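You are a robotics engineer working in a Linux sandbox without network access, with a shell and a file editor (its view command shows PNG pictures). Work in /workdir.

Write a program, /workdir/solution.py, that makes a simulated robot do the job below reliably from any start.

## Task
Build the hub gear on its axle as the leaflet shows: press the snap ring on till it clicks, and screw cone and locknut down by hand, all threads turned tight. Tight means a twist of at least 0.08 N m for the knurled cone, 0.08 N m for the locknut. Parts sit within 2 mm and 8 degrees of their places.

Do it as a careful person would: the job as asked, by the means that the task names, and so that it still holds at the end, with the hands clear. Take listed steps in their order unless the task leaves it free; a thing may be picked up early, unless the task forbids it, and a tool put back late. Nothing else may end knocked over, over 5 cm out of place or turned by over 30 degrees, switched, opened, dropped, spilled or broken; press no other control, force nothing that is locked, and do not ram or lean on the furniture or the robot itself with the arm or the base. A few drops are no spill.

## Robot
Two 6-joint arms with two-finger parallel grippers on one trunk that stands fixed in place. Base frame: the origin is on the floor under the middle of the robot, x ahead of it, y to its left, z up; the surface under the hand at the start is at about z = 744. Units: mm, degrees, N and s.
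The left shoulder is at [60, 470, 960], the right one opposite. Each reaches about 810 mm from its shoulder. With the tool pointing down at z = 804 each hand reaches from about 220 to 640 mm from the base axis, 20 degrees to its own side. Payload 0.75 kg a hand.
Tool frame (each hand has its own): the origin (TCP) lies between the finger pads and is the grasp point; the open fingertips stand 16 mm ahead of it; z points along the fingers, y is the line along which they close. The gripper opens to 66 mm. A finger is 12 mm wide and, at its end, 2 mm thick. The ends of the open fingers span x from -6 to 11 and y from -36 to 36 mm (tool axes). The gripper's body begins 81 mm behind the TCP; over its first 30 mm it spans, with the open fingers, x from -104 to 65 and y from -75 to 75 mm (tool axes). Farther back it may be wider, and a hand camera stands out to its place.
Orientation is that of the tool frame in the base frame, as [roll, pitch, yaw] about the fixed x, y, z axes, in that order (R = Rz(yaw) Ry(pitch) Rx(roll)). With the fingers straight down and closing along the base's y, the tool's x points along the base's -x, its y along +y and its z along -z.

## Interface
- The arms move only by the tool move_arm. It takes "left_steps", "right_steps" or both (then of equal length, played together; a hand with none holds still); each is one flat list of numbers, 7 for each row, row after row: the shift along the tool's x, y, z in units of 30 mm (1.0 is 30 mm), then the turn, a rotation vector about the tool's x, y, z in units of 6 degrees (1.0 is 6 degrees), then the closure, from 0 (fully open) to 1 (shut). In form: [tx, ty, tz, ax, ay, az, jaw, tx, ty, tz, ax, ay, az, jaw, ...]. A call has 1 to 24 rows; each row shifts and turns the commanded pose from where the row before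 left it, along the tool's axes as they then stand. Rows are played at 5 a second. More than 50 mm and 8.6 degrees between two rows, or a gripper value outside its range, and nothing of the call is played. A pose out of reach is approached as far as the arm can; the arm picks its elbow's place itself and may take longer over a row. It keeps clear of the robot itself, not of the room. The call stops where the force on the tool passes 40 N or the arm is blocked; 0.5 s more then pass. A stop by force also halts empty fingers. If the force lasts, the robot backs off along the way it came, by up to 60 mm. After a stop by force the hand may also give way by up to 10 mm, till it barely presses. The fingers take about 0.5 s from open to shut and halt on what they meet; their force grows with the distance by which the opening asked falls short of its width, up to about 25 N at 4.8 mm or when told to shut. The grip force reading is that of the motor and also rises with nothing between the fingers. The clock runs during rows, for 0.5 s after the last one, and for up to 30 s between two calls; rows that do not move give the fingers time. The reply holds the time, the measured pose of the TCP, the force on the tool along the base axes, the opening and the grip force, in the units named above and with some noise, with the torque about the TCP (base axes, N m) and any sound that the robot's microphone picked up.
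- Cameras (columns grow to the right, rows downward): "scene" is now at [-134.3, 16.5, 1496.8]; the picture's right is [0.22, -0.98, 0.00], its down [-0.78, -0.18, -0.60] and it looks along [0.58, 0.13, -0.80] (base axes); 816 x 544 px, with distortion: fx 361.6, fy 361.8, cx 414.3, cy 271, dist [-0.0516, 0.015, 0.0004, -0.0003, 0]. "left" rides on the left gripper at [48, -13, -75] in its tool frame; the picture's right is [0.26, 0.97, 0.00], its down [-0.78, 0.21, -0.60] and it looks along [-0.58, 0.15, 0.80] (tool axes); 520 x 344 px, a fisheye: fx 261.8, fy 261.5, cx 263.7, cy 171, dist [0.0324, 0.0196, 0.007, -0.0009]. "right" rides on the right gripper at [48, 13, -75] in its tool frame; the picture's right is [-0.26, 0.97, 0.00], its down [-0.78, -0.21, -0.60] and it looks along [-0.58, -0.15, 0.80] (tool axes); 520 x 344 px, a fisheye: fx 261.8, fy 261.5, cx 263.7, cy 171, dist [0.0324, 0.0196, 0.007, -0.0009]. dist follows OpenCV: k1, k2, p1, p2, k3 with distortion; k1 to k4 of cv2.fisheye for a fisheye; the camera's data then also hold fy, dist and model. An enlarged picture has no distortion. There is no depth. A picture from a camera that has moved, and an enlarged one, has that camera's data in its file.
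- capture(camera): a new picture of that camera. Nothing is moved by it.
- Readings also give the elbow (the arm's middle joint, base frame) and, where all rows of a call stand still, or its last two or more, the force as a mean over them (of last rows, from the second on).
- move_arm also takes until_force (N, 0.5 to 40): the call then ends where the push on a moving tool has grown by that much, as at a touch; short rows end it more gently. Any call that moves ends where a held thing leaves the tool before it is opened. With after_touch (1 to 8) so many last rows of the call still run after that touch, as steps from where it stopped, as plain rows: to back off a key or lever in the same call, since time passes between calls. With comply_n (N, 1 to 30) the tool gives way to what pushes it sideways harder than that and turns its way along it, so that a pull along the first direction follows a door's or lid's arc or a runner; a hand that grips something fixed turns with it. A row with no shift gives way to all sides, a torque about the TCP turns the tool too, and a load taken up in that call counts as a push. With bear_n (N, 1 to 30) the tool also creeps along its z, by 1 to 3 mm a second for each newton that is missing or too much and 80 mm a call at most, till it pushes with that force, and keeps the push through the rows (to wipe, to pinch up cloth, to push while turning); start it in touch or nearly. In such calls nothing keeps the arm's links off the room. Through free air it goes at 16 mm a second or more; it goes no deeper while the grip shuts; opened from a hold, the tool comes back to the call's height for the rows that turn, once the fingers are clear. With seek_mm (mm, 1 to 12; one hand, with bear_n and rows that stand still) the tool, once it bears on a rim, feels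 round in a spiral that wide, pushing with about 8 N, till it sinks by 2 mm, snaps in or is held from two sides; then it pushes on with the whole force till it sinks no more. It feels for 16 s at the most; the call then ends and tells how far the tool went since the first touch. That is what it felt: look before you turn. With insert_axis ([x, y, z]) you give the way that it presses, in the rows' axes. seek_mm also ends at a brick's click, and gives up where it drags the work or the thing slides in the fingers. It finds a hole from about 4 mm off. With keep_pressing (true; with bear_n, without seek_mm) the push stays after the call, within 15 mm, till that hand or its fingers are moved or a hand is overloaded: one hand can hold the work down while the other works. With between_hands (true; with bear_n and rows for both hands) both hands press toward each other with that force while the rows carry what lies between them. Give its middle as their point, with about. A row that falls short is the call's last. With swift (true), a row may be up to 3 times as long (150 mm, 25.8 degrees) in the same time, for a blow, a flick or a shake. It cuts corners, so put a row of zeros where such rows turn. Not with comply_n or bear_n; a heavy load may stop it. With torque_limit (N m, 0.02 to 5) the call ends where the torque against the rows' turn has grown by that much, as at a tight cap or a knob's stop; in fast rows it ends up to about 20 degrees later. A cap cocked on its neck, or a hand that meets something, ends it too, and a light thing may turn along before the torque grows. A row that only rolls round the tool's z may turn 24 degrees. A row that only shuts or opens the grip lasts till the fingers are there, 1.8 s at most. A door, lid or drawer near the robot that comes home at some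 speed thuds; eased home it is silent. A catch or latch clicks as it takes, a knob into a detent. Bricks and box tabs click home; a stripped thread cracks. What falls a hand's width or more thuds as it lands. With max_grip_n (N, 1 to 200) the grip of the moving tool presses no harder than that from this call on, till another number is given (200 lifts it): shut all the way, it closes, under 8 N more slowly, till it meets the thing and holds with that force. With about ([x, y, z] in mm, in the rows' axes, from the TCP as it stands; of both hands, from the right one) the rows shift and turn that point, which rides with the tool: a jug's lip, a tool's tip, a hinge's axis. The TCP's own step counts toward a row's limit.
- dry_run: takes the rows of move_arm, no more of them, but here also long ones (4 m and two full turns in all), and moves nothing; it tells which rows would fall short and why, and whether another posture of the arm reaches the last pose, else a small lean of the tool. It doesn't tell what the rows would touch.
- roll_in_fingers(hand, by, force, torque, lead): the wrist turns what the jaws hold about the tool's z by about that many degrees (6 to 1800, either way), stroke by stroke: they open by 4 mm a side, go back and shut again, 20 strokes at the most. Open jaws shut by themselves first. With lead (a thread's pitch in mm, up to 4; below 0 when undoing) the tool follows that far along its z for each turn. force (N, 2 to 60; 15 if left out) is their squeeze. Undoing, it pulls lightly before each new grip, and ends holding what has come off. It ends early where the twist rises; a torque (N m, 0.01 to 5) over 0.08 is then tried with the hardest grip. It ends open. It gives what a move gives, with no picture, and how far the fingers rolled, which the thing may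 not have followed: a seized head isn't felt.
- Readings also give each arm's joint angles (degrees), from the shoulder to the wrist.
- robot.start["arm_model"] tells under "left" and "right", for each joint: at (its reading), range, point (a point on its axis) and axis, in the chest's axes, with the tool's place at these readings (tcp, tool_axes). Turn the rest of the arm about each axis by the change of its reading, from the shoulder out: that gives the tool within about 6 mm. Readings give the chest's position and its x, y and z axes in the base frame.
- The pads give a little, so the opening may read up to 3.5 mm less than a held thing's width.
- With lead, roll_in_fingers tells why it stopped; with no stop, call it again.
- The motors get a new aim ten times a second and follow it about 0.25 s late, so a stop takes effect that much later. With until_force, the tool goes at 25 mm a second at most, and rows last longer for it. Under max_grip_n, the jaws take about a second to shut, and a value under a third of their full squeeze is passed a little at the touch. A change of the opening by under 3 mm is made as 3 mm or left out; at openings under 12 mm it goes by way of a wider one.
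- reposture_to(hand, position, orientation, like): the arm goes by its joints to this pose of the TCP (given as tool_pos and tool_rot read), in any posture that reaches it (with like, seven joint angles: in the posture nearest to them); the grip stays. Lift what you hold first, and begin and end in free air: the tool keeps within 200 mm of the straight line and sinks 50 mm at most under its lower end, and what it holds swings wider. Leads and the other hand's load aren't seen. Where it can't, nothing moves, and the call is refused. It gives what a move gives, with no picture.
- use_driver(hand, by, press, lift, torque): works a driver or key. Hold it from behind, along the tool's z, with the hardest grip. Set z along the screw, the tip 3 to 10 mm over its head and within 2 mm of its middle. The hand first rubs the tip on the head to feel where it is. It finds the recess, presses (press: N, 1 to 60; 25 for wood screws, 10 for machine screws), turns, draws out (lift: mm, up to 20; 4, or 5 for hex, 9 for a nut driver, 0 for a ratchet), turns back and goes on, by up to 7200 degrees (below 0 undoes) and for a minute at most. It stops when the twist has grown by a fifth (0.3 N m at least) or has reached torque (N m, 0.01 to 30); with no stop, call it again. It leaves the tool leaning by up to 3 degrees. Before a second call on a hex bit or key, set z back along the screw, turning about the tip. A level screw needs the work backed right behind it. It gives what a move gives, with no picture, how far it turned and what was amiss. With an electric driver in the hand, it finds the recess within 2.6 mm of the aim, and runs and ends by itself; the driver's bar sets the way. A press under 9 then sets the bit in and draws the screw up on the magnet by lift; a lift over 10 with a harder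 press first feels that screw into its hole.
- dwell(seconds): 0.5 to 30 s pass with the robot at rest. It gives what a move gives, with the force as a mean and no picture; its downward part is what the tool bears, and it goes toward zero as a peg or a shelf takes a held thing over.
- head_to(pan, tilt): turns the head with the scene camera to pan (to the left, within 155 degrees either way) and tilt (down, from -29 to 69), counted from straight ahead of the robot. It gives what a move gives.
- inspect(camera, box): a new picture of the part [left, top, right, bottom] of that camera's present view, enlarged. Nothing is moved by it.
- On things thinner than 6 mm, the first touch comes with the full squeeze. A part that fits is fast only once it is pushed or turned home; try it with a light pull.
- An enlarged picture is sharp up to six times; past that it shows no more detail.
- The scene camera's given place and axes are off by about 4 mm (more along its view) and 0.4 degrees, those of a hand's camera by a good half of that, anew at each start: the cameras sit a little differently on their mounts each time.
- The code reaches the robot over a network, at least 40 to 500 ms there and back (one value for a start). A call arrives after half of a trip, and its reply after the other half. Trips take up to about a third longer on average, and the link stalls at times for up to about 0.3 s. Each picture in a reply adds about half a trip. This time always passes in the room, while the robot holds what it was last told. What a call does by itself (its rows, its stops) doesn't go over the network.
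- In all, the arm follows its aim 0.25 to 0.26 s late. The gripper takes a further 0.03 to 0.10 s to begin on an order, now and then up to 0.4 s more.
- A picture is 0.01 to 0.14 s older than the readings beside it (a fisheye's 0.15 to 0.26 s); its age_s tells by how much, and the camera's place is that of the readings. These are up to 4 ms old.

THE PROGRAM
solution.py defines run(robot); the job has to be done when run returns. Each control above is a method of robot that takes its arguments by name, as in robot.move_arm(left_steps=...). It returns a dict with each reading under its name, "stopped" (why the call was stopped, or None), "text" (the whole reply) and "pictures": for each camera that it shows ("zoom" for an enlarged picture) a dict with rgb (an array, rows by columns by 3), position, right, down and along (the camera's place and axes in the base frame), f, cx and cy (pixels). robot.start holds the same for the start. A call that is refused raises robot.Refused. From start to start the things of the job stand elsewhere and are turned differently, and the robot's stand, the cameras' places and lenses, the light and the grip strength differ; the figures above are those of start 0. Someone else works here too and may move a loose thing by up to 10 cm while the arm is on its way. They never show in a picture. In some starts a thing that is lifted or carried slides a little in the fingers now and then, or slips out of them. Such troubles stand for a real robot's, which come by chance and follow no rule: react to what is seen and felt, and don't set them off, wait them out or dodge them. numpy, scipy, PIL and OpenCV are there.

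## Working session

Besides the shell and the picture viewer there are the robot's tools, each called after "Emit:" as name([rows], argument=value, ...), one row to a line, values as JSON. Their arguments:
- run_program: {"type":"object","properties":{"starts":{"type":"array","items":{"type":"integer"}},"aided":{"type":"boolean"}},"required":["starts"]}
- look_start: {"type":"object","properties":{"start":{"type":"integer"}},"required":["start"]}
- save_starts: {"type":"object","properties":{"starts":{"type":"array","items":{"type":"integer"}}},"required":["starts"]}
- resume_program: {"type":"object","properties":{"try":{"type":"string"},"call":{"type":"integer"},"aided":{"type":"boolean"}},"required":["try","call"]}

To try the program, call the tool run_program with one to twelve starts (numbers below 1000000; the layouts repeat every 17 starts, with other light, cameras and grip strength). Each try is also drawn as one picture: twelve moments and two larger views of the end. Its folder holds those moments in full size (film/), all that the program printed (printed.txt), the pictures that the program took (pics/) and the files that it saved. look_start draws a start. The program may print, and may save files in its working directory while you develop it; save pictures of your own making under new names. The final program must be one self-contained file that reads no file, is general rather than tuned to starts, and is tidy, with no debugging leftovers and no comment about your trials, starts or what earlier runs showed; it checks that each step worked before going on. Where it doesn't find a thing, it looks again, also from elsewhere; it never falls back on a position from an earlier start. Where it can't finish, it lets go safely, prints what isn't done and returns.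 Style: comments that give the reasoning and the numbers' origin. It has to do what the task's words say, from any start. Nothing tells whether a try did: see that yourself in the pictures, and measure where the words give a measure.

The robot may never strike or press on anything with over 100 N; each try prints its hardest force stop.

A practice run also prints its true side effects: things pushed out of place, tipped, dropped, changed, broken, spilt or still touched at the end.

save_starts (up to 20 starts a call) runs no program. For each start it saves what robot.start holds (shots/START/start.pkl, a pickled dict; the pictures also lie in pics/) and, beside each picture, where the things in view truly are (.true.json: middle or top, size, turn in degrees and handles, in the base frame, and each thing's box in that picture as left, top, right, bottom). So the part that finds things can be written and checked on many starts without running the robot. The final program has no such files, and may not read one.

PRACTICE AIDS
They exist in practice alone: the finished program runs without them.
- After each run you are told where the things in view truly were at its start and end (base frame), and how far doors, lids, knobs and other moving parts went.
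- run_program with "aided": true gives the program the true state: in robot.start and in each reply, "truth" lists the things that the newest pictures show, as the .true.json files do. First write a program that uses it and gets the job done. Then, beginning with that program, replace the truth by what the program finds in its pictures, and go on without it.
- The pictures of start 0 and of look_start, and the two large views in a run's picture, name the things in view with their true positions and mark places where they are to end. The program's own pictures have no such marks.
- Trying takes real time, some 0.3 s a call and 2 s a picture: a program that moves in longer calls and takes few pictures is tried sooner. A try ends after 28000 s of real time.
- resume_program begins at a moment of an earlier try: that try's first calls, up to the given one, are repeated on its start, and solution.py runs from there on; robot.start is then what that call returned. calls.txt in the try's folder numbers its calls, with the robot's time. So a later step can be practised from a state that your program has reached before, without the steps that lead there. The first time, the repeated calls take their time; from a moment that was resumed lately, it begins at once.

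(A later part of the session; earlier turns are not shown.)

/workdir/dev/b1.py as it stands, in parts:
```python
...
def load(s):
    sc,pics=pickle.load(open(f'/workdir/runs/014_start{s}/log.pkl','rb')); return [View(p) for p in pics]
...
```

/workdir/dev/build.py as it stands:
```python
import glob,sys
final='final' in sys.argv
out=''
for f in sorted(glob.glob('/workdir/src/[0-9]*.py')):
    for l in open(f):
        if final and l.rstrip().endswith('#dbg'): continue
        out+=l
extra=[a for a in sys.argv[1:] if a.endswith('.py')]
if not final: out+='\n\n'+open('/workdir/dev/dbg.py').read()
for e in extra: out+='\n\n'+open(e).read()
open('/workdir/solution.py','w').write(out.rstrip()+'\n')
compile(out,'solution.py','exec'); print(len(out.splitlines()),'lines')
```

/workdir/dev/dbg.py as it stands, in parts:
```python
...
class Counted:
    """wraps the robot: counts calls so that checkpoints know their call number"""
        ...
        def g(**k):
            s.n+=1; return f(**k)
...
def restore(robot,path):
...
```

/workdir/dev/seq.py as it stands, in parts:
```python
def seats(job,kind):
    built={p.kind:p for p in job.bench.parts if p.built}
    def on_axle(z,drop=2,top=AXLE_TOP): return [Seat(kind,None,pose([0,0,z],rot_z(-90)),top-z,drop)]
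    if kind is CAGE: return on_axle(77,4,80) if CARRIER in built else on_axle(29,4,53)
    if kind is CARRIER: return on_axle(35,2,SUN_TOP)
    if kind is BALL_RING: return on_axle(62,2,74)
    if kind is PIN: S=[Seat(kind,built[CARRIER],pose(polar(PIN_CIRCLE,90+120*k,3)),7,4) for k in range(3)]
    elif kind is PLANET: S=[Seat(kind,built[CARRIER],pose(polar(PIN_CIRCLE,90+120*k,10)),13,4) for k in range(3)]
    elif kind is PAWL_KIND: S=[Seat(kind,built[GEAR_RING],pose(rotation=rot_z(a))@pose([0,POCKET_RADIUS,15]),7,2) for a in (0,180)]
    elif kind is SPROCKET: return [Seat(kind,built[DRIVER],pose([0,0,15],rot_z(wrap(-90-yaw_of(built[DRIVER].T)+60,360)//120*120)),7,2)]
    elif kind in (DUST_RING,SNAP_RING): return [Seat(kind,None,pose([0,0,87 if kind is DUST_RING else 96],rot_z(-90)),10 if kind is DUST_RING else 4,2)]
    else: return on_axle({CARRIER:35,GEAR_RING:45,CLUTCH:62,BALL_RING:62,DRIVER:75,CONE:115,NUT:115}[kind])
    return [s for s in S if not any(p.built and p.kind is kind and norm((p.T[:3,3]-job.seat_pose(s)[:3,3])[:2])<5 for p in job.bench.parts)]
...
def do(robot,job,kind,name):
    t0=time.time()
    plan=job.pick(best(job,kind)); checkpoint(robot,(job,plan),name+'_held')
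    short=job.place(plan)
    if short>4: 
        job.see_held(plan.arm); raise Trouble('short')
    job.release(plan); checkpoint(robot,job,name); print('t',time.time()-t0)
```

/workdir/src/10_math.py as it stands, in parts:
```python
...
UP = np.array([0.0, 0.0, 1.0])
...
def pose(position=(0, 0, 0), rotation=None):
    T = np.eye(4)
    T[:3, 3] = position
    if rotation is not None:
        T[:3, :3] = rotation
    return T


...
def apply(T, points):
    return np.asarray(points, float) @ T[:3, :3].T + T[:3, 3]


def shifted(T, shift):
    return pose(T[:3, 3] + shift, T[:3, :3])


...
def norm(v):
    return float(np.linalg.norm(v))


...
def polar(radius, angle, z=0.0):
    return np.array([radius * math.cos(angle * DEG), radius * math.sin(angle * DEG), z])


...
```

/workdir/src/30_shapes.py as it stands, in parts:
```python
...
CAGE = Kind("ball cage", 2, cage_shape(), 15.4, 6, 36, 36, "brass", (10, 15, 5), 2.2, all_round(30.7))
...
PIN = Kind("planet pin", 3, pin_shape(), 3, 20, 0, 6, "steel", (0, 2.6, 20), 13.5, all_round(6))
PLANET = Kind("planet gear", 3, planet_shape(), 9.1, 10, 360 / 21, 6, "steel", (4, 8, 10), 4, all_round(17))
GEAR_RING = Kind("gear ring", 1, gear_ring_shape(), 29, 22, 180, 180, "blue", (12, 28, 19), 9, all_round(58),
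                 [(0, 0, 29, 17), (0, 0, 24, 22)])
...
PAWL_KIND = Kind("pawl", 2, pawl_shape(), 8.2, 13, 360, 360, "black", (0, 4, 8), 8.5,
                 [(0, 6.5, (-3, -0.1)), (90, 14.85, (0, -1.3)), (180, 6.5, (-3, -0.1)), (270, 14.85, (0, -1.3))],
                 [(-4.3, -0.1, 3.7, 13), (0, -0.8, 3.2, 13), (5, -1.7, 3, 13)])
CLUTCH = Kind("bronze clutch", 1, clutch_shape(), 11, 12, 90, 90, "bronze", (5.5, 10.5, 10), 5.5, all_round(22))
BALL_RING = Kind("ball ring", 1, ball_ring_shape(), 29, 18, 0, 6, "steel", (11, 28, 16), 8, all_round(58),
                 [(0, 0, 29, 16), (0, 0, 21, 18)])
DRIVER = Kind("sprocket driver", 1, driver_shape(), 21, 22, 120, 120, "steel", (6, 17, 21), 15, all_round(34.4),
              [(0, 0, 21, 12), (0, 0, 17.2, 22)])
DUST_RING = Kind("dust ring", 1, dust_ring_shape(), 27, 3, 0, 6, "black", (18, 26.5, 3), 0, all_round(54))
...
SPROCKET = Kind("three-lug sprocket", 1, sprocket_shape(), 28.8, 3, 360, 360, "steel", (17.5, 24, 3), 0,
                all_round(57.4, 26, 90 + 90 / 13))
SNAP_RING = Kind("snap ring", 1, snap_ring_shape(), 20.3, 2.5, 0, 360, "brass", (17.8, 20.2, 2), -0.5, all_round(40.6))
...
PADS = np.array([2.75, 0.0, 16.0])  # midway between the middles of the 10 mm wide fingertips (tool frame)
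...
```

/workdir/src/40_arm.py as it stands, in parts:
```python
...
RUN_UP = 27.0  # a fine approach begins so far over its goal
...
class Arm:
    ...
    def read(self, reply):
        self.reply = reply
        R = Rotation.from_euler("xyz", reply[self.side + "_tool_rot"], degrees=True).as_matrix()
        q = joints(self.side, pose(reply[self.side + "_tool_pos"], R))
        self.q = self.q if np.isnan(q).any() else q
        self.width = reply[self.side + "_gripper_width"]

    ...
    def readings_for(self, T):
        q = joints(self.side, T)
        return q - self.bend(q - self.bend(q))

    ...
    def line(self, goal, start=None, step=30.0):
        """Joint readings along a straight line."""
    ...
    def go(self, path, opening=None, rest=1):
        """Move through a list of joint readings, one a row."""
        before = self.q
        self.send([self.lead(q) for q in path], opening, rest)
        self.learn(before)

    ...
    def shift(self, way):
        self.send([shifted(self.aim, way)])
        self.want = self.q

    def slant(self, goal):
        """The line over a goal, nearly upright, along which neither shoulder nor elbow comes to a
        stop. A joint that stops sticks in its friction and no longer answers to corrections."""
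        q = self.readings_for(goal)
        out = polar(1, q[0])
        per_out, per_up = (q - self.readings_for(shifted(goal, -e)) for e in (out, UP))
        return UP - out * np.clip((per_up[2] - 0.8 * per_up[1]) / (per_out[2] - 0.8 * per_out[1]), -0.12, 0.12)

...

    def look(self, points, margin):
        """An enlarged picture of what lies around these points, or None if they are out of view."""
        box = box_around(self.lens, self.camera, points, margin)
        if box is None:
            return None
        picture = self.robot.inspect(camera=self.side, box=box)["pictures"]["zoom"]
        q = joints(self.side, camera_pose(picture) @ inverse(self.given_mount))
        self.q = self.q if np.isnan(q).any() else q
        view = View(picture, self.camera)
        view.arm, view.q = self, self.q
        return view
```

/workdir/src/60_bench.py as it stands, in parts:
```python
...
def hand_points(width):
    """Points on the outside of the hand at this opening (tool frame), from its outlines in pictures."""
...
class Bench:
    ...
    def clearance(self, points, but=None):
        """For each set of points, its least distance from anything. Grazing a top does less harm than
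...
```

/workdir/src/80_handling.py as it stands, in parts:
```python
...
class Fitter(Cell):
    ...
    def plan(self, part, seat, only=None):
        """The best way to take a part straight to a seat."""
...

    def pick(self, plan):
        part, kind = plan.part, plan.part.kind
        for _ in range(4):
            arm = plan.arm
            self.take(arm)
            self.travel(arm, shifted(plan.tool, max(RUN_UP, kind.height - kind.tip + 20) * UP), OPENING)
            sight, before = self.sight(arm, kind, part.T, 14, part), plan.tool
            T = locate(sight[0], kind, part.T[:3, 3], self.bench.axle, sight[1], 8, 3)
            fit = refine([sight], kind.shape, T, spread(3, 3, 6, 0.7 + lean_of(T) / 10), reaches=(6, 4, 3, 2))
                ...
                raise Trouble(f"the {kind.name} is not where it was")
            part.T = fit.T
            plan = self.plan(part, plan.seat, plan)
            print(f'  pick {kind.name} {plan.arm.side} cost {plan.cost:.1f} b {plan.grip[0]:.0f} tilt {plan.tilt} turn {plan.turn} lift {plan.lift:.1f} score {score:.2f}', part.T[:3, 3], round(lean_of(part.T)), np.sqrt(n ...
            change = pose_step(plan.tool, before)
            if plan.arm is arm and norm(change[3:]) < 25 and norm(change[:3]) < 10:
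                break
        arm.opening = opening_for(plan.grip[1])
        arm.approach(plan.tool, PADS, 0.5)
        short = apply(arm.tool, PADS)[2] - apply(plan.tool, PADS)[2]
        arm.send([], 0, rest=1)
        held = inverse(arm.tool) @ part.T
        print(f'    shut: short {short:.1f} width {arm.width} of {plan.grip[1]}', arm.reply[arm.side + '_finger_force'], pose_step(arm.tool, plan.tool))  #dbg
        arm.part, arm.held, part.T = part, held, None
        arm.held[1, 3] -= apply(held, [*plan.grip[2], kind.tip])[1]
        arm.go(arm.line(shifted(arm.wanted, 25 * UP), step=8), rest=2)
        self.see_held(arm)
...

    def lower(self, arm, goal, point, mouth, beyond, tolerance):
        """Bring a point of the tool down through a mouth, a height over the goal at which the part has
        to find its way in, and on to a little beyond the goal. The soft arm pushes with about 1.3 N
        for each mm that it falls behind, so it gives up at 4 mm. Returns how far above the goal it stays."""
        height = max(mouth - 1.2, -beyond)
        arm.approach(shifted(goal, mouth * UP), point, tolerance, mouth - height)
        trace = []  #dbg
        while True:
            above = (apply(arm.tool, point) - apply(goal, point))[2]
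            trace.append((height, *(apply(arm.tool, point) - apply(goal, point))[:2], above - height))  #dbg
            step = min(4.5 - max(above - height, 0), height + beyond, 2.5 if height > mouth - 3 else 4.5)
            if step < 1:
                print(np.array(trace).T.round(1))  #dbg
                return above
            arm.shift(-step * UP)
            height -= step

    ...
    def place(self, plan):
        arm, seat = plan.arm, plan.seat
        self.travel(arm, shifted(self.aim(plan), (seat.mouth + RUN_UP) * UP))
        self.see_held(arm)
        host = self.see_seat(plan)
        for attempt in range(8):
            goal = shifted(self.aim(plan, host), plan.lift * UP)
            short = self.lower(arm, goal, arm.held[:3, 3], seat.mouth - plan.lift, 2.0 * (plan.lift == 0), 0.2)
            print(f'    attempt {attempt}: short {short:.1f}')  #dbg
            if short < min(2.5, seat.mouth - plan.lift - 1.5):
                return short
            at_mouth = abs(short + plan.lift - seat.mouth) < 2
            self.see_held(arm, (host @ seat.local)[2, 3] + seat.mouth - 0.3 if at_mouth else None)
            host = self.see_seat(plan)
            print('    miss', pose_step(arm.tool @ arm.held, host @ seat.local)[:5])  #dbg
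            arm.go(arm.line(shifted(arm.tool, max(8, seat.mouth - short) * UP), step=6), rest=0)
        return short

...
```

```bash
cd /workdir; cut -c1-700 runs/025_start0/printed.txt
```

```text
    held [-0.02 -0.14  0.    0.41 -0.07  0.06] 0.74 0.62 w 4.7 [0.06 0.15 0.36 0.31 0.2  3.99]
    built planet carrier [-1.04  0.11 -0.6   0.08 -0.18 -0.09] 0.94 [0.04 0.04 0.1  0.25 0.25 0.1 ]
before [3.03 1.03 9.7 ]
['time_s: 225.2', 'left_tool_pos: [369.6, 56.2, 809.6]', 'left_tool_rot: [-177.9, -11.6, 58.0]'] stopped in row 3 (left hand): it sank and bears again, or is held from two sides; the commanded pose is now the measured one 225.2
after [-2.72  3.68  0.49] [-1.3, 1.5, 2.6]
    held [-0.26 -0.17 -0.14  0.79 -0.54 -0.  ] 0.86 0.71 w 4.7 [0.09 0.35 0.38 0.85 0.28 3.99]
    built planet carrier [ 0.59 -0.08  0.34 -0.04 -0.16  1.6 ] 0.51 [0.04 0.04 0.12 0.28 0.27 0.28]
    miss [-4.8   3.64  0.61 -0.88  1.7 ]
    held [ 0.11 -0.04  0.03  0.08  0.36  0.08] 0.88 0.69 w 4.7 [0.04 0.12 0.36 0.26 0.15 3.98]
    built planet carrier [-0.52  0.11 -0.04 -0.07 -0.1   0.73] 0.48 [0.04 0.04 0.1  0.28 0.28 0.32]
before [ 0.12  1.53 10.59]
['time_s: 247.3', 'left_tool_pos: [371.5, 55.3, 816.4]', 'left_tool_rot: [-178.7, -12.0, 60.0]'] None 247.3
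after [-1.48  3.08  7.09] [-5.1, 6.0, 4.2]
    held [ 0.39  0.16 -0.41 -0.69  1.08  0.07] 0.83 0.70 w 4.7 [0.04 0.12 0.34 0.24 0.17 3.98]
    built planet carrier [ 0.32  0.09  0.01  0.03 -0.07 -0.83] 0.47 [0.04 0.04 0.12 0.28 0.27 0.47]
    miss [-2.39  3.06  7.61  1.64  1.02]
    held [-0.35  0.13  0.62 -0.09 -0.07 -0.  ] 0.80 0.65 w 4.7 [0.04 0.15 0.36 0.32 0.18 3.98]
    built planet carrier [ 0.36 -0.05  1.21 -0.07 -0.09 -3.25] 0.47 [0.04 0.04 0.12 0.28 0.26 0.22]
before [-2.33  0.18  9.05]
['time_s: 269.7', 'left_tool_pos: [368.7, 52.3, 816.2]', 'left_tool_rot: [-178.0, -10.3, 54.7]'] None 269.7
after [-3.96 -1.36  5.45] [-5.3, 6.6, 5.1]
    held [ 0.2  -0.08 -0.5   0.05  0.1  -0.03] 0.89 0.77 w 4.7 [0.05 0.35 0.38 0.84 0.16 4.  ]
    built planet carrier [-0.15 -0.29 -0.77  0.13 -0.08 -3.03] 0.45 [0.04 0.04 0.12 0.28 0.26 0.23]
    miss [-4.01 -1.86  6.8  -0.08  1.33]
    held [ 0.15 -0.07 -0.09  0.2   0.27  0.01] 0.90 0.68 w 4.7 [0.04 0.12 0.34 0.21 0.14 4.  ]
    built planet carrier [ 0.01  0.6  -0.32 -0.08  0.03  0.52] 0.51 [0.04 0.04 0.1  0.27 0.26 0.19]
before [ 1.51 -0.66 11.22]
['time_s: 292.1', 'left_tool_pos: [370.2, 55.1, 816.1]', 'left_tool_rot: [-178.4, -10.6, 53.9]'] None 292.1
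after [-1.38  1.02  7.11] [-3.2, 5.7, 3.4]
    held [ 0.1  -0.01 -0.14 -0.02  0.29  0.01] 0.89 0.74 w 4.7 [0.03 0.12 0.34 0.21 0.15 3.99]
    built planet carrier [-0.29 -0.3   0.11  0.12 -0.2  -1.54] 0.53 [0.04 0.04 0.11 0.27 0.26 0.26]
    miss [-1.71  0.84  7.53  0.98  1.41]
    held [-0.   -0.02  0.07  0.1   0.1   0.05] 0.90 0.73 w 4.7 [0.03 0.12 0.34 0.21 0.13 4.  ]
    built planet carrier [ 0.51  0.45 -0.36 -0.04  0.01  0.42] 0.51 [0.04 0.04 0.1  0.27 0.26 0.2 ]
before [ 1.06  0.2  11.71]
['time_s: 314.6', 'left_tool_pos: [371.0, 53.8, 815.5]', 'left_tool_rot: [-178.9, -10.4, 52.8]'] None 314.6
after [-0.26 -0.79  6.92] [-3.8, 7.5, 7.9]
    held [ 0.2  -0.11 -0.43  0.42  0.7  -0.06] 0.87 0.69 w 4.7 [0.03 0.12 0.35 0.22 0.17 3.98]
    built planet carrier [-0.24 -0.49  0.33  0.03 -0.19 -0.35] 0.52 [0.04 0.04 0.1  0.27 0.26 0.25]
    miss [-0.84 -0.4   7.19  1.82  1.66]
    held [-0.01 -0.    0.07  0.03  0.05 -0.07] 0.87 0.67 w 4.7 [0.04 0.13 0.35 0.23 0.15 3.99]
    built planet carrier [ 0.11  0.61 -0.31 -0.06 -0.01  0.7 ] 0.47 [0.04 0.04 0.11 0.27 0.26 0.22]
before [-1.43 -2.7  11.21]
['time_s: 337.2', 'left_tool_pos: [366.0, 55.4, 815.9]', 'left_tool_rot: [-179.1, -9.7, 53.8]'] None 337.2
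after [-5.43  0.61  7.68] [-4.0, 5.5, 1.5]
    held [ 0.07  0.07 -0.12 -0.3   0.11  0.05] 0.83 0.70 w 4.7 [0.04 0.14 0.35 0.25 0.14 3.99]
    built planet carrier [-0.16 -0.38 -0.06 -0.06 -0.09 -2.28] 0.49 [0.04 0.04 0.12 0.28 0.26 0.25]
    miss [-5.86  0.32  8.04  1.4   1.14]
time_s: 337.2
left_tool_pos: [366.0, 55.4, 815.9]
left_tool_rot: [-179.1, -9.7, 53.8]
left_ft_force: [-4.0, 5.5, 1.5]
left_mean force: [0.18, -0.41, 3.9]
left_torque: [-0.04, -0.08, -0.07]
left_gripper_width: 4.7
left_finger_force: 24.9
left_joint angles: [57.0, 44.8, 0.0, 68.5, -9.3, 71.3, -65.8]
left_elbow: [198.0, 256.9, 1131.1]
right_tool_pos: [299.9, -429.4, 1011.3]
right_tool_rot: [179.5, 1.0, -180.0]
right_ft_force: [0.3, 0.8, -0.4]
right_mean force: [-0.01, 0.0, 0.01]
right_torque: [0.0, -0.03, -0.03]
right_gripper_width: 66.0
right_finger_force: 0.1
right_joint angles: [9.3, -21.8, 0.0, 121.3, 0.3, 79.5, 9.3]
right_elbow: [5.0, -479.0, 1261.0]
left joints allow a turn about the tool's z of: [100.0, -240.0]
the left tool went since the first touch: [-3.9, 2.8, 0.0]
chest position: [0.1, 0.0, 960.0]
chest axes: [[1.0, 0.0, 0.0], [0.0, 1.0, 0.0], [0.0, 0.0, 1.0]]
head pan, tilt: [5.6, 55.2]
```

```bash
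cd /workdir
cat > dev/c5.py <<'E'
import pickle,numpy as np
np.set_printoptions(suppress=True,precision=2,linewidth=200)
out=pickle.load(open('runs/023_start0/log.pkl','rb'))
E=np.array([o['rec'] for o in out if o['cycle']%3!=1]); g=np.array([.8,.8,.8,.6,.6,.6,.6])
U=E.copy(); U[:,1:]+=np.cumsum(E[:,:-1]*g[None,:,None],1)
for ax,n in enumerate('rtz'):
    u=U[:,:,ax]; print(n,'mean',u.mean(0),'sd',u.std(0))
    for k in (1,2,3):
        A=np.c_[u[:,:k],np.ones(len(u))]; c=np.linalg.lstsq(A,u[:,k],rcond=None)[0]; print('  ',k,c,(u[:,k]-A@c).std())
E
python3 dev/c5.py
```

```text
r mean [ 0.3   0.33  0.31  0.25  0.05 -0.25 -0.47 -0.71] sd [0.56 0.44 0.53 0.52 0.64 0.96 1.17 1.49]
   1 [0.51 0.18] 0.32841207527340066
   2 [0.35 0.46 0.06] 0.39534538747215936
   3 [-0.13 -0.17  0.76  0.11] 0.39483509864527905
t mean [ 0.04 -0.03  0.03  0.04  0.03  0.07  0.11  0.09] sd [0.65 0.63 0.6  0.51 0.55 0.49 0.5  0.55]
   1 [ 0.7  -0.06] 0.44099234080941047
   2 [-0.    0.77  0.05] 0.34554973463138305
   3 [0.05 0.12 0.56 0.02] 0.29403577118681024
z mean [1.32 1.7  1.7  1.59 1.31 1.05 0.77 0.5 ] sd [1.2  1.09 1.16 1.13 1.14 1.42 1.48 1.66]
   1 [0.8  0.64] 0.5133230470945909
   2 [0.09 0.91 0.04] 0.40112446795425927
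   3 [0.26 0.11 0.53 0.16] 0.494792957814745
```

```bash
cd /workdir; python3 - <<'E'
import re
s=open('src/40_arm.py').read()
a=s.index('    def slant(self, goal):'); b=s.index('    def look(self, points, margin):')
s=s[:a]+'''    def slants(self, goal):
        """Lines over a goal, nearly upright, each with how poorly the arm follows it. A joint that
        stops sticks in its friction and no longer answers to corrections, so the waist has to keep
        turning, and the elbow about as fast as the shoulder."""
        q = self.readings_for(goal)
        out, across = polar(1, q[0]), polar(1, q[0] + 90)
        per_out, per_up = (q - self.readings_for(shifted(goal, -e)) for e in (out, UP))
        best = np.clip(-(per_up[2] - 0.9 * per_up[1]) / (per_out[2] - 0.9 * per_out[1]), -0.22, 0.22)
        return [(UP + share * best * out + side * across, 8 * (1 - share) * abs(best) + 8 * (0.14 - abs(side)))
                for share in (1, 0.5, 0) for side in (0.14, -0.14, 0.07, -0.07)]

    def approach(self, goal, point, line, beyond=0.0):
        """Bring a point of the tool down a line to where it is in the goal pose, to about 0.3 mm.
        Each new orientation lands the hand up to a mm off, so the last steps are plain shifts, long
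        enough to keep the joints sliding. About 0.7 of a miss carries over to the next step."""
        target = apply(goal, point)
        for redo in range(3):
            top = shifted(goal, RUN_UP * line)
            if norm(apply(self.wanted, point) - apply(top, point)) > 1:
                self.go(self.line(top, step=10.0), rest=0)
            self.go([self.readings_for(shifted(goal, 18 * line))])
            mended = np.zeros(3)
            trace = []  #dbg
            axes = np.array([polar(1, self.q[0]), polar(1, self.q[0] + 90), UP])  #dbg
            for height, lower in ((18, 12), (12, 6), (6, -beyond)):
                miss = apply(self.tool, point) - target - height * line
                trace.append((axes @ miss).round(1))  #dbg
                if height == 6 and norm(miss[:2]) > 1.2 and redo < 2:
                    break
                step = np.clip(0.75 * miss - 0.1 * mended * [1, 1, 0], -4, 4)
                mended += step
                self.shift((max(lower, 0) - height) * line + min(lower, 0) * UP - step)
            else:
                print('    approach', *trace, (axes @ (apply(self.tool, point) - target + beyond * UP)).round(1), 'elbow', round(self.q[2]), axes @ line)  #dbg
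                return
            print('    redo', *trace)  #dbg

'''+s[b:]
open('src/40_arm.py','w').write(s)
s=open('src/80_handling.py').read()
s=s.replace('''    def pick(self, plan):''','''    def way_in(self, arm, goal, but, width):
        """The line along which the hand, with what it holds, best comes down to a pose."""
        points = hand_points(width)
        if arm.part is not None:
            points = np.vstack([points, apply(arm.held, [polar(arm.part.kind.radius, a, 2) for a in range(0, 360, 15)])])
        lines, costs = zip(*arm.slants(goal))
        clouds = apply(goal, points) + np.array([[h * line for h in (6, 14, RUN_UP)] for line in lines])[:, :, None]
        clear = self.bench.clearance(clouds, but).min(1)
        return lines[np.argmin(costs + 6 / np.clip(clear, 0.1, 6))]

    def pick(self, plan):''')
s=s.replace("arm.approach(plan.tool, PADS, 0.5)","arm.approach(plan.tool, PADS, self.way_in(arm, plan.tool, None, arm.opening))")
s=s.replace("def lower(self, arm, goal, point, mouth, beyond, tolerance):","def lower(self, arm, goal, point, mouth, beyond):")
s=s.replace("arm.approach(shifted(goal, mouth * UP), point, tolerance, mouth - height)","entry = shifted(goal, mouth * UP)\n        arm.approach(entry, point, self.way_in(arm, entry, None, arm.width), mouth - height)")
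s=s.replace("2.0 * (plan.lift == 0), 0.2)","2.0 * (plan.lift == 0))")
open('src/80_handling.py','w').write(s)
E
cat > dev/x6.py <<'E'
def run(robot):
    robot=Counted(robot); job=restore(robot,'/workdir/runs/016_start0/ck/carrier.pkl')
    for k,n in ((PIN,'pin1'),(PIN,'pin2'),(PIN,'pin3'),(PLANET,'planet1'),(PLANET,'planet2'),(PLANET,'planet3'),(GEAR_RING,'gear'),(PAWL_KIND,'pawl1'),(PAWL_KIND,'pawl2')): do(robot,job,k,n)
E
python3 dev/build.py dev/seq.py dev/x6.py
```

```text
1639 lines
```

Emit:
resume_program(try="016_start0", call=129)

```text
start 0: the program ran to its end; ended at 559 s after 328 calls; force stops 0; side effects: none; picture: runs/026_start0/film.png
truly, at the start (base frame, mm): ball cage middle [253.0, 239.0, 747.0], turned -91.0 degrees; ball cage middle [238.0, 179.0, 747.0], turned -112.0 degrees; planet carrier middle [360.0, 188.0, 753.0], turned -90.0 degrees; planet pin middle [277.0, -48.0, 754.0], turned -105.0 degrees; planet gear middle [222.0, 102.0, 753.0], turned -90.0 degrees; planet pin middle [360.0, -78.0, 754.0], turned -37.0 degrees; planet gear middle [238.0, 68.0, 749.0], turned -84.0 degrees; planet pin middle [361.0, 133.0, 754.0], turned 157.0 degrees; planet gear middle [236.0, -52.0, 749.0], turned -104.0 degrees; gear ring middle [452.0, 230.0, 755.0], turned -98.0 degrees; pawl middle [327.0, 36.0, 750.0], turned 143.0 degrees; pawl middle [331.0, -78.0, 750.0], turned -73.0 degrees; bronze clutch middle [286.0, 95.0, 752.0], turned -105.0 degrees; ball ring middle [477.0, 79.0, 753.0], turned -89.0 degrees; sprocket driver middle [369.0, -22.0, 755.0], turned -86.0 degrees; dust ring middle [442.0, -95.0, 753.0], turned -90.0 degrees
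truly, at the end (base frame, mm): ball cage middle [238.0, 179.0, 747.0], turned -112.0 degrees; planet carrier middle [382.0, 70.0, 784.0], turned 150.0 degrees; planet pin middle [373.0, 85.0, 792.0], turned -83.0 degrees; planet gear middle [373.0, 56.0, 794.0], turned -44.0 degrees; planet pin middle [374.0, 56.0, 792.0], turned -22.0 degrees; planet gear middle [399.0, 70.0, 794.0], turned 92.0 degrees; gear ring middle [382.0, 70.0, 800.0], turned -90.0 degrees; pawl middle [364.0, 70.0, 812.0], turned 90.0 degrees; pawl middle [400.0, 71.0, 812.0], turned -90.0 degrees; bronze clutch middle [286.0, 95.0, 752.0], turned -105.0 degrees; ball ring middle [477.0, 79.0, 753.0], turned -89.0 degrees; sprocket driver middle [369.0, -22.0, 755.0], turned -86.0 degrees; dust ring middle [442.0, -95.0, 753.0], turned -90.0 degrees; three-lug sprocket middle [488.0, 0.0, 755.0], turned -90.0 degrees; snap ring middle [285.0, -90.0, 755.0], turned -90.0 degrees; knurled cone middle [288.0, 29.0, 751.0], turned -80.0 degrees
eld [-0.05  0.03  0.4  -0.35 -0.13  1.16] 0.61 0.71 w 13.9 [0.45 0.07 0.26 0.22 0.62 0.56]
    built gear ring [-0.25  0.07  0.19  0.69 -0.35  5.6 ] 0.81 [0.06 0.03 0.05 0.09 0.09 0.26]
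    miss [ 1.02 -1.44  6.51  0.48 -0.  ]
    approach [-0.4  1.  -0.1] [-0.2  1.5  1.1] [0.9 0.2 2.8] [0.2 0.3 0.6] elbow 35 [-0.01  0.07  1.  ]
[[ 4.8  2.3  0.3]
 [-0.2  0.3  0.9]
 [ 0.3  0.3  0.6]
 [ 0.6  2.5  4.3]]
    attempt 2: short 4.6
    held [ 0.36  0.04 -0.82 -0.09 -0.16 -0.1 ] 0.57 0.75 w 13.9 [0.44 0.03 0.25 0.21 0.57 0.56]
    built gear ring [ 0.44  0.11 -0.05 -0.14  0.64  0.54] 0.77 [0.06 0.03 0.05 0.09 0.1  0.51]
    miss [ 0.49  0.63  6.93  0.46 -1.27]
    redo [0.1 1.1 2.2] [0.8 1.1 2.8] [-0.1  1.5 -0.8]
    approach [ 0.1 -0.4  2.7] [0.8 0.  2. ] [-0.8  0.4 -1.8] [-0.1  0.6  1.7] elbow 34 [-0.01  0.07  1.  ]
[[ 4.8  2.3]
 [-0.6  0. ]
 [ 0.2  0.8]
 [ 1.7  4. ]]
    attempt 3: short 6.3
    held [ 0.09 -0.01  1.22  0.56  0.54  0.61] 0.74 0.76 w 13.9 [0.36 0.03 0.23 0.21 0.44 0.55]
    built gear ring [-0.28 -0.01  0.1  -0.41 -0.07 -0.07] 0.76 [0.06 0.03 0.05 0.09 0.1  0.52]
    miss [1.34 0.92 6.69 0.51 0.41]
    approach [-1.   1.1 -6.6] [-1.1  1.4 -0.6] [-0.4  0.4  3.4] [-0.1  0.4  1.8] elbow 33 [-0.01  0.07  1.  ]
[[ 4.8  2.3  1.2]
 [-0.4  0.8  1.3]
 [ 0.   1.6  2. ]
 [ 1.8  3.4  4.3]]
    attempt 4: short 5.5
    held [-0.13  0.01  0.19 -0.2   0.15 -0.34] 0.69 0.81 w 13.9 [0.38 0.04 0.23 0.21 0.4  0.58]
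    built gear ring [ 0.2   0.04 -0.15  0.2  -0.27 -0.08] 0.81 [0.06 0.03 0.05 0.09 0.09 0.64]
    miss [ 1.82  2.15  6.83 -0.19  0.38]
    approach [ 0.4  2.2 -0.9] [-0.9  0.3 -1.5] [-0.7  0.3  1. ] [ 1.9 -0.   4.5] elbow 34 [0.   0.14 1.  ]
[[4.8]
 [0.8]
 [1.7]
 [4.5]]
    attempt 5: short 9.3
    held [ 0.51  0.08 -0.86 -0.12  0.39  0.17] 0.67 0.77 w 13.9 [0.37 0.03 0.24 0.21 0.39 0.55]
    built gear ring [-0.3  -0.37 -0.45  0.35 -0.67  0.22] 0.84 [0.06 0.03 0.05 0.09 0.09 0.19]
    miss [ 1.03  2.1  10.73  0.03  1.01]
    redo [-3.1  1.  -6.7] [0.2 1.  1.8] [1.9 1.2 4.2]
    approach [ 0.4 -0.4  3.6] [ 0.6 -0.   1.7] [0.3 0.3 0.2] [-0.6  1.1  0.1] elbow 40 [-0.01  0.07  1.  ]
[[ 4.8  2.3  0. ]
 [-1.3 -1.3 -0.8]
 [-0.1 -0.  -0. ]
 [ 0.1 -0.4  0.9]]
    attempt 6: short 0.9
    at release [-0.82 -0.03  1.94  0.4  -0.18 -0.03] z 61.61267141895917
    built pawl [-0.2   0.02  1.7  -0.64  0.57 -0.24] 0.63 [0.52 0.08 0.44 0.41 0.78 0.46]
    after [-1.02 -0.01  3.64 -0.24  0.39 -0.26] z 63.31015119547783
== checkpoint pawl2 call 457
t 45.683220863342285
```

```bash
cd /workdir; grep -E "approach|redo|pick|attempt|checkpoint|after|miss|Error|Trouble" runs/026_start0/printed.txt | grep -v _held | cut -c1-170
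```

```text
  pick planet pin left cost 3.6 b 60 tilt -10 turn 270 lift 0.0 score 0.60 [363.69 132.84 746.28] 0 [0.06 0.13 0.54 0.26 0.19 6.  ]
    approach [ 0.5 -0.4  0.7] [1.2 0.2 0.6] [-0.5  0.3 -0.3] [ 0.6 -0.5  0.1] elbow 97 [ 0.22 -0.14  1.  ]
    approach [ 0.8 -0.4  0.8] [ 0.2 -0.2  0.6] [-0.1 -0.7  1. ] [ 0.8 -0.2  1.9] elbow 65 [ 0.06 -0.14  1.  ]
    attempt 0: short 7.6
    miss [-0.89 -0.98  6.72 -0.88  0.59]
    approach [0.5 0.4 2.4] [ 0.4 -0.5  0.8] [-0.1 -0.4 -1.4] [-0.3 -0.2  1.1] elbow 64 [ 0.05 -0.14  1.  ]
    attempt 1: short 0.0
    after [ -0.55   0.71   1.63  -0.35   0.68 -89.9 ] z 38.60654847193257
== checkpoint pin1 call 165
  pick planet pin left cost 4.0 b 270 tilt 20 turn 114 lift 2.7 score 0.86 [278.97 -49.16 746.27] 0 [0.06 0.25 0.42 0.29 0.16 6.  ]
    approach [0.8 0.4 1.7] [-0.2 -0.4  0.5] [ 0.5 -0.1  0.6] [ 0.9 -0.5  0.9] elbow 80 [ 0.21 -0.14  1.  ]
    approach [-0.3 -0.5  0.4] [-0.3  0.  -0.5] [0.4 1.  0.8] [ 0.1  0.8 -0.1] elbow 99 [0.   0.14 1.  ]
    attempt 0: short 0.2
    after [ -0.48   0.36   1.16  -0.34  -0.62 114.2 ] z 38.783714700130076
== checkpoint pin2 call 188
  pick planet pin left cost 4.7 b 300 tilt 20 turn 348 lift 2.7 score 0.76 [362.44 -79.26 746.28] 0 [0.17 0.2  0.43 0.26 0.23 6.  ]
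    approach [-0.3  0.1  0.2] [0.5 0.9 2.5] [ 0.5 -0.4  0.2] [-0.2  0.4 -0.3] elbow 58 [0.13 0.14 1.  ]
    approach [ 0.4  0.8 -0.4] [ 0.6 -0.   0.2] [0.3 1.  0.6] [0.6 0.5 0.8] elbow 57 [0.04 0.14 1.  ]
    attempt 0: short 1.6
    after [  0.66   0.02   1.53   0.03   0.04 -12.22] z 39.506007486967064
== checkpoint pin3 call 212
  pick planet gear left cost 2.6 b 204 tilt 2 turn 126 lift 0.0 score 0.84 [240.8   67.34 746.21] 1 [0.13 0.12 0.25 0.4  0.39 0.14]
    approach [0.3 0.8 0.3] [0.2 0.2 0.5] [ 0.3 -0.6 -0.5] [ 0.3 -1.4  0.3] elbow 97 [ 0.11 -0.14  1.  ]
    approach [ 1.2 -0.7  0.9] [ 0.3 -0.4  0.1] [-0.4 -0.6  0.3] [-0.1  0.2  0.2] elbow 71 [ 0.06 -0.14  1.  ]
    attempt 0: short 1.0
    after [  0.02   0.37   2.71  -2.95   0.44 129.71] z 46.674991277458616
== checkpoint planet1 call 238
  pick planet gear left cost 3.1 b 180 tilt 2 turn 216 lift 0.0 score 0.75 [224.38 102.06 750.17] 1 [0.16 0.06 0.25 0.37 0.46 0.15]
    approach [ 0.4 -0.1  0.3] [0.  0.  0.4] [ 0.5  0.  -0.1] [-0.3 -0.4  0. ] elbow 107 [0.11 0.14 1.  ]
    approach [ 0.7 -0.5  1.6] [-0.1 -0.5  0.2] [ 0.5  0.  -0. ] [-0.1 -0.   0.2] elbow 80 [ 0.   -0.14  1.  ]
    attempt 0: short 0.9
    after [  -0.41   -0.09    2.1     0.38    0.79 -143.82] z 45.967430174298215
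== checkpoint planet2 call 265
  pick planet gear left cost 2.9 b 168 tilt -4 turn 282 lift 0.0 score 0.74 [238.19 -52.29 746.19] 1 [0.16 0.07 0.26 0.42 0.55 0.14]
    approach [ 0.4 -0.1  1.5] [-0.  -0.4  0.5] [0.6 0.6 0.3] [-0.1  0.1  0.4] elbow 65 [0.15 0.14 1.  ]
    approach [0.7 0.3 0.8] [-0.1  0.7  0. ] [-0.7 -0.6 -0.1] [ 0.1 -0.2 -0.2] elbow 64 [0.04 0.14 1.  ]
    attempt 0: short 1.3
    after [ -0.41  -0.66   1.46   0.61   0.47 -77.9 ] z 45.18760367755226
== checkpoint planet3 call 294
  pick gear ring left cost 1.9 b 270 tilt 2 turn 180 lift 0.0 score 0.77 [454.39 229.91 745.95] 0 [0.05 0.05 0.08 0.17 0.12 0.14]
    approach [ 0.5  0.6 -0.1] [0.3 0.  0.1] [ 0.4  0.  -0.1] [-0.3 -0.5  0.6] elbow 93 [0.22 0.14 1.  ]
    approach [ 0.5  0.9 -1.1] [-0.1 -0.3  0.5] [-0.1 -0.1 -0.4] [-0.3  0.1  0.8] elbow 70 [-0.07  0.14  1.  ]
    attempt 0: short -0.9
    after [  -0.88    0.21   -0.4    -0.04   -0.23 -179.83] z 44.60423489939524
== checkpoint gear call 334
  pick pawl left cost 2.6 b 270 tilt 8 turn 0 lift 2.0 score 0.88 [329.85  35.29 746.22] 1 [0.07 0.13 0.29 0.28 0.23 0.25]
    approach [ 1.2 -0.2  1.6] [-0.4 -0.7 -0. ] [0.4 0.5 0.7] [0.8 0.1 0.3] elbow 72 [ 0.17 -0.14  1.  ]
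    approach [ 1. -0.  2.] [-0.  -0.7  0.5] [-0.2  0.2 -0.9] [0.3 0.4 0.1] elbow 82 [ 0.06 -0.14  1.  ]
    attempt 0: short -0.1
    after [-0.85  0.03  3.02  0.04 -0.62 -0.17] z 62.55674797493862
== checkpoint pawl1 call 358
  pick pawl right cost 6.6 b 90 tilt 26 turn 0 lift 1.0 score 0.85 [331.58 -79.37 745.17] 0 [0.16 0.05 0.2  0.27 0.27 0.34]
    approach [-0.3 -0.7 -0.5] [-0.4  0.4 -0.5] [-0.4  0.4 -0.1] [-0.4 -0.4  0.2] elbow 106 [ 0.22 -0.14  1.  ]
    redo [-0.3  0.5 -0.4] [-0.   0.8  2.3] [0.8 1.3 3.2]
    redo [0.2 0.9 2.8] [0.4 1.3 2.5] [-0.4  1.8 -0.3]
    approach [-1.6  1.1 -2.7] [-1.5  1.2  1. ] [-0.6  0.4  0.8] [1.2 1.  1.1] elbow 36 [0.   0.07 1.  ]
    attempt 0: short 5.1
    miss [ 0.82  4.38  6.76  1.08 -0.81]
    approach [-0.1  1.2 -0.1] [-0.5  1.4 -2.7] [0.4 0.5 1.7] [-0.6  0.2  0.8] elbow 25 [0.   0.07 1.  ]
    attempt 1: short 5.5
    miss [ 1.02 -1.44  6.51  0.48 -0.  ]
    approach [-0.4  1.  -0.1] [-0.2  1.5  1.1] [0.9 0.2 2.8] [0.2 0.3 0.6] elbow 35 [-0.01  0.07  1.  ]
    attempt 2: short 4.6
    miss [ 0.49  0.63  6.93  0.46 -1.27]
    redo [0.1 1.1 2.2] [0.8 1.1 2.8] [-0.1  1.5 -0.8]
    approach [ 0.1 -0.4  2.7] [0.8 0.  2. ] [-0.8  0.4 -1.8] [-0.1  0.6  1.7] elbow 34 [-0.01  0.07  1.  ]
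    attempt 3: short 6.3
    miss [1.34 0.92 6.69 0.51 0.41]
    approach [-1.   1.1 -6.6] [-1.1  1.4 -0.6] [-0.4  0.4  3.4] [-0.1  0.4  1.8] elbow 33 [-0.01  0.07  1.  ]
    attempt 4: short 5.5
    miss [ 1.82  2.15  6.83 -0.19  0.38]
    approach [ 0.4  2.2 -0.9] [-0.9  0.3 -1.5] [-0.7  0.3  1. ] [ 1.9 -0.   4.5] elbow 34 [0.   0.14 1.  ]
    attempt 5: short 9.3
    miss [ 1.03  2.1  10.73  0.03  1.01]
    redo [-3.1  1.  -6.7] [0.2 1.  1.8] [1.9 1.2 4.2]
    approach [ 0.4 -0.4  3.6] [ 0.6 -0.   1.7] [0.3 0.3 0.2] [-0.6  1.1  0.1] elbow 40 [-0.01  0.07  1.  ]
    attempt 6: short 0.9
    after [-1.02 -0.01  3.64 -0.24  0.39 -0.26] z 63.31015119547783
== checkpoint pawl2 call 457
```

```bash
cd /workdir; sed -i 's/POCKET_RADIUS,15\]),7,2)/POCKET_RADIUS,17]),5,2)/' dev/seq.py
cat > dev/x6.py <<'E'
def run(robot):
    robot=Counted(robot); job=restore(robot,'/workdir/runs/026_start0/ck/pawl2.pkl')
    for k,n in ((CLUTCH,'clutch'),(BALL_RING,'ball'),(CAGE,'cage2'),(DRIVER,'driver'),(DUST_RING,'dust'),(SPROCKET,'sprocket'),(SNAP_RING,'snap')): do(robot,job,k,n)
E
python3 dev/build.py dev/seq.py dev/x6.py
```

```text
1639 lines
```

Emit:
resume_program(try="026_start0", call=457)

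```text
start 0: the program crashed; ended at 702 s after 151 calls; force stops 0; side effects: none; picture: runs/027_start0/film.png
truly, at the start (base frame, mm): ball cage middle [253.0, 239.0, 747.0], turned -91.0 degrees; ball cage middle [238.0, 179.0, 747.0], turned -112.0 degrees; planet carrier middle [360.0, 188.0, 753.0], turned -90.0 degrees; planet pin middle [277.0, -48.0, 754.0], turned -105.0 degrees; planet gear middle [222.0, 102.0, 753.0], turned -90.0 degrees; planet pin middle [360.0, -78.0, 754.0], turned -37.0 degrees; planet gear middle [238.0, 68.0, 749.0], turned -84.0 degrees; planet pin middle [361.0, 133.0, 754.0], turned 157.0 degrees; planet gear middle [236.0, -52.0, 749.0], turned -104.0 degrees; gear ring middle [452.0, 230.0, 755.0], turned -98.0 degrees; pawl middle [327.0, 36.0, 750.0], turned 143.0 degrees; pawl middle [331.0, -78.0, 750.0], turned -73.0 degrees; bronze clutch middle [286.0, 95.0, 752.0], turned -105.0 degrees; ball ring middle [477.0, 79.0, 753.0], turned -89.0 degrees; sprocket driver middle [369.0, -22.0, 755.0], turned -86.0 degrees; dust ring middle [442.0, -95.0, 753.0], turned -90.0 degrees
truly, at the end (base frame, mm): ball cage middle [238.0, 179.0, 747.0], turned -112.0 degrees; planet carrier middle [382.0, 70.0, 784.0], turned 151.0 degrees; planet pin middle [374.0, 84.0, 792.0], turned -83.0 degrees; planet gear middle [374.0, 55.0, 794.0], turned -48.0 degrees; planet pin middle [374.0, 55.0, 792.0], turned -23.0 degrees; planet gear middle [399.0, 70.0, 794.0], turned 92.0 degrees; gear ring middle [382.0, 70.0, 800.0], turned -89.0 degrees; pawl middle [364.0, 70.0, 812.0], turned 91.0 degrees; bronze clutch middle [382.0, 70.0, 812.0], turned -178.0 degrees; ball ring middle [489.0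, 97.0, 753.0], turned -88.0 degrees; sprocket driver middle [369.0, -22.0, 755.0], turned -86.0 degrees; dust ring middle [442.0, -95.0, 753.0], turned -90.0 degrees; three-lug sprocket middle [488.0, 0.0, 755.0], turned -90.0 degrees; snap ring middle [285.0, -90.0, 755.0], turned -90.0 degrees; knurled cone middle [288.0, 29.0, 751.0], turned -80.0 degrees; locknut middle [285.0, -15.0, 752.0], turned -90.0 degrees
18] 0.68 [0.07 0.06 0.12 0.28 0.25 0.14]
    after [-1.19  0.2   0.2  -0.18 -0.54 90.32] z 62.198073694738355
== checkpoint clutch call 596
t 64.51971769332886
[2.3]
  pick ball ring left cost 2.3 b 330 tilt 8 turn 24 lift 0.0 score 0.73 [479.82  78.68 746.24] 0 [0.06 0.05 0.09 0.18 0.15 6.  ]
    approach [ 1.4 -0.3  2.2] [-0.1  0.1  0.5] [-0.1  0.5  0.7] [0.4 0.5 0.5] elbow 61 [0.13 0.07 1.  ]
    shut: short 0.5 width 57.4 of 58 25.3 [ 0.57 -0.03  0.33 -0.01 -0.06  0.02]
    held [-0.36  0.29 -0.02 -0.04  0.02 -0.02] 0.71 0.72 w 57.4 [0.06 0.03 0.06 0.12 0.11 4.  ]
== checkpoint ball_held call 607
STOPPED stopped in row 4 (left hand): the held thing left the tool; the commanded pose is now the measured one time_s: 702.1
left_tool_pos: [480.3, 78.8, 884.9]
left_tool_rot: [178.9, 7.0, 147.0]
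left_ft_force: [-0.2, -0.8, -2.8]
left_torque: [-0.01, -0.05, 0.04]
left_gripper_width: 0.0
left_finger_force: 19.5
left_joint angles: [43.8, 45.1, 0.0, 53.9, -2.5, 74.4, 11.4]
left_elbow: [243.9, 294.1, 1129.9]
rig
Traceback (most recent call last):
  File "solution.py", line 1639, in run
    for k,n in ((CLUTCH,'clutch'),(BALL_RING,'ball'),(CAGE,'cage2'),(DRIVER,'driver'),(DUST_RING,'dust'),(SPROCKET,'sprocket'),(SNAP_RING,'snap')): do(robot,job,k,n)
                                                                                                                                                    ~~^^^^^^^^^^^^^^^
  File "solution.py", line 1631, in do
    short=job.place(plan)
  File "solution.py", line 1522, in place
    self.travel(arm, shifted(self.aim(plan), (seat.mouth + RUN_UP) * UP))
    ~~~~~~~~~~~^^^^^^^^^^^^^^^^^^^^^^^^^^^^^^^^^^^^^^^^^^^^^^^^^^^^^^^^^^
  File "solution.py", line 1288, in travel
    arm.go(path + [end] + arm.line(goal, last, 20), opening, rest)
    ~~~~~~^^^^^^^^^^^^^^^^^^^^^^^^^^^^^^^^^^^^^^^^^^^^^^^^^^^^^^^^
  File "solution.py", line 795, in go
    self.send([self.lead(q) for q in path], opening, rest)
    ~~~~~~~~~^^^^^^^^^^^^^^^^^^^^^^^^^^^^^^^^^^^^^^^^^^^^^
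  File "solution.py", line 761, in send
    raise Trouble(f"the {self.side} arm was stopped: {self.reply['stopped']}")
<run_path>.Trouble: the left arm was stopped: stopped in row 4 (left hand): the held thing left the tool; the commanded pose is now the measured one
```

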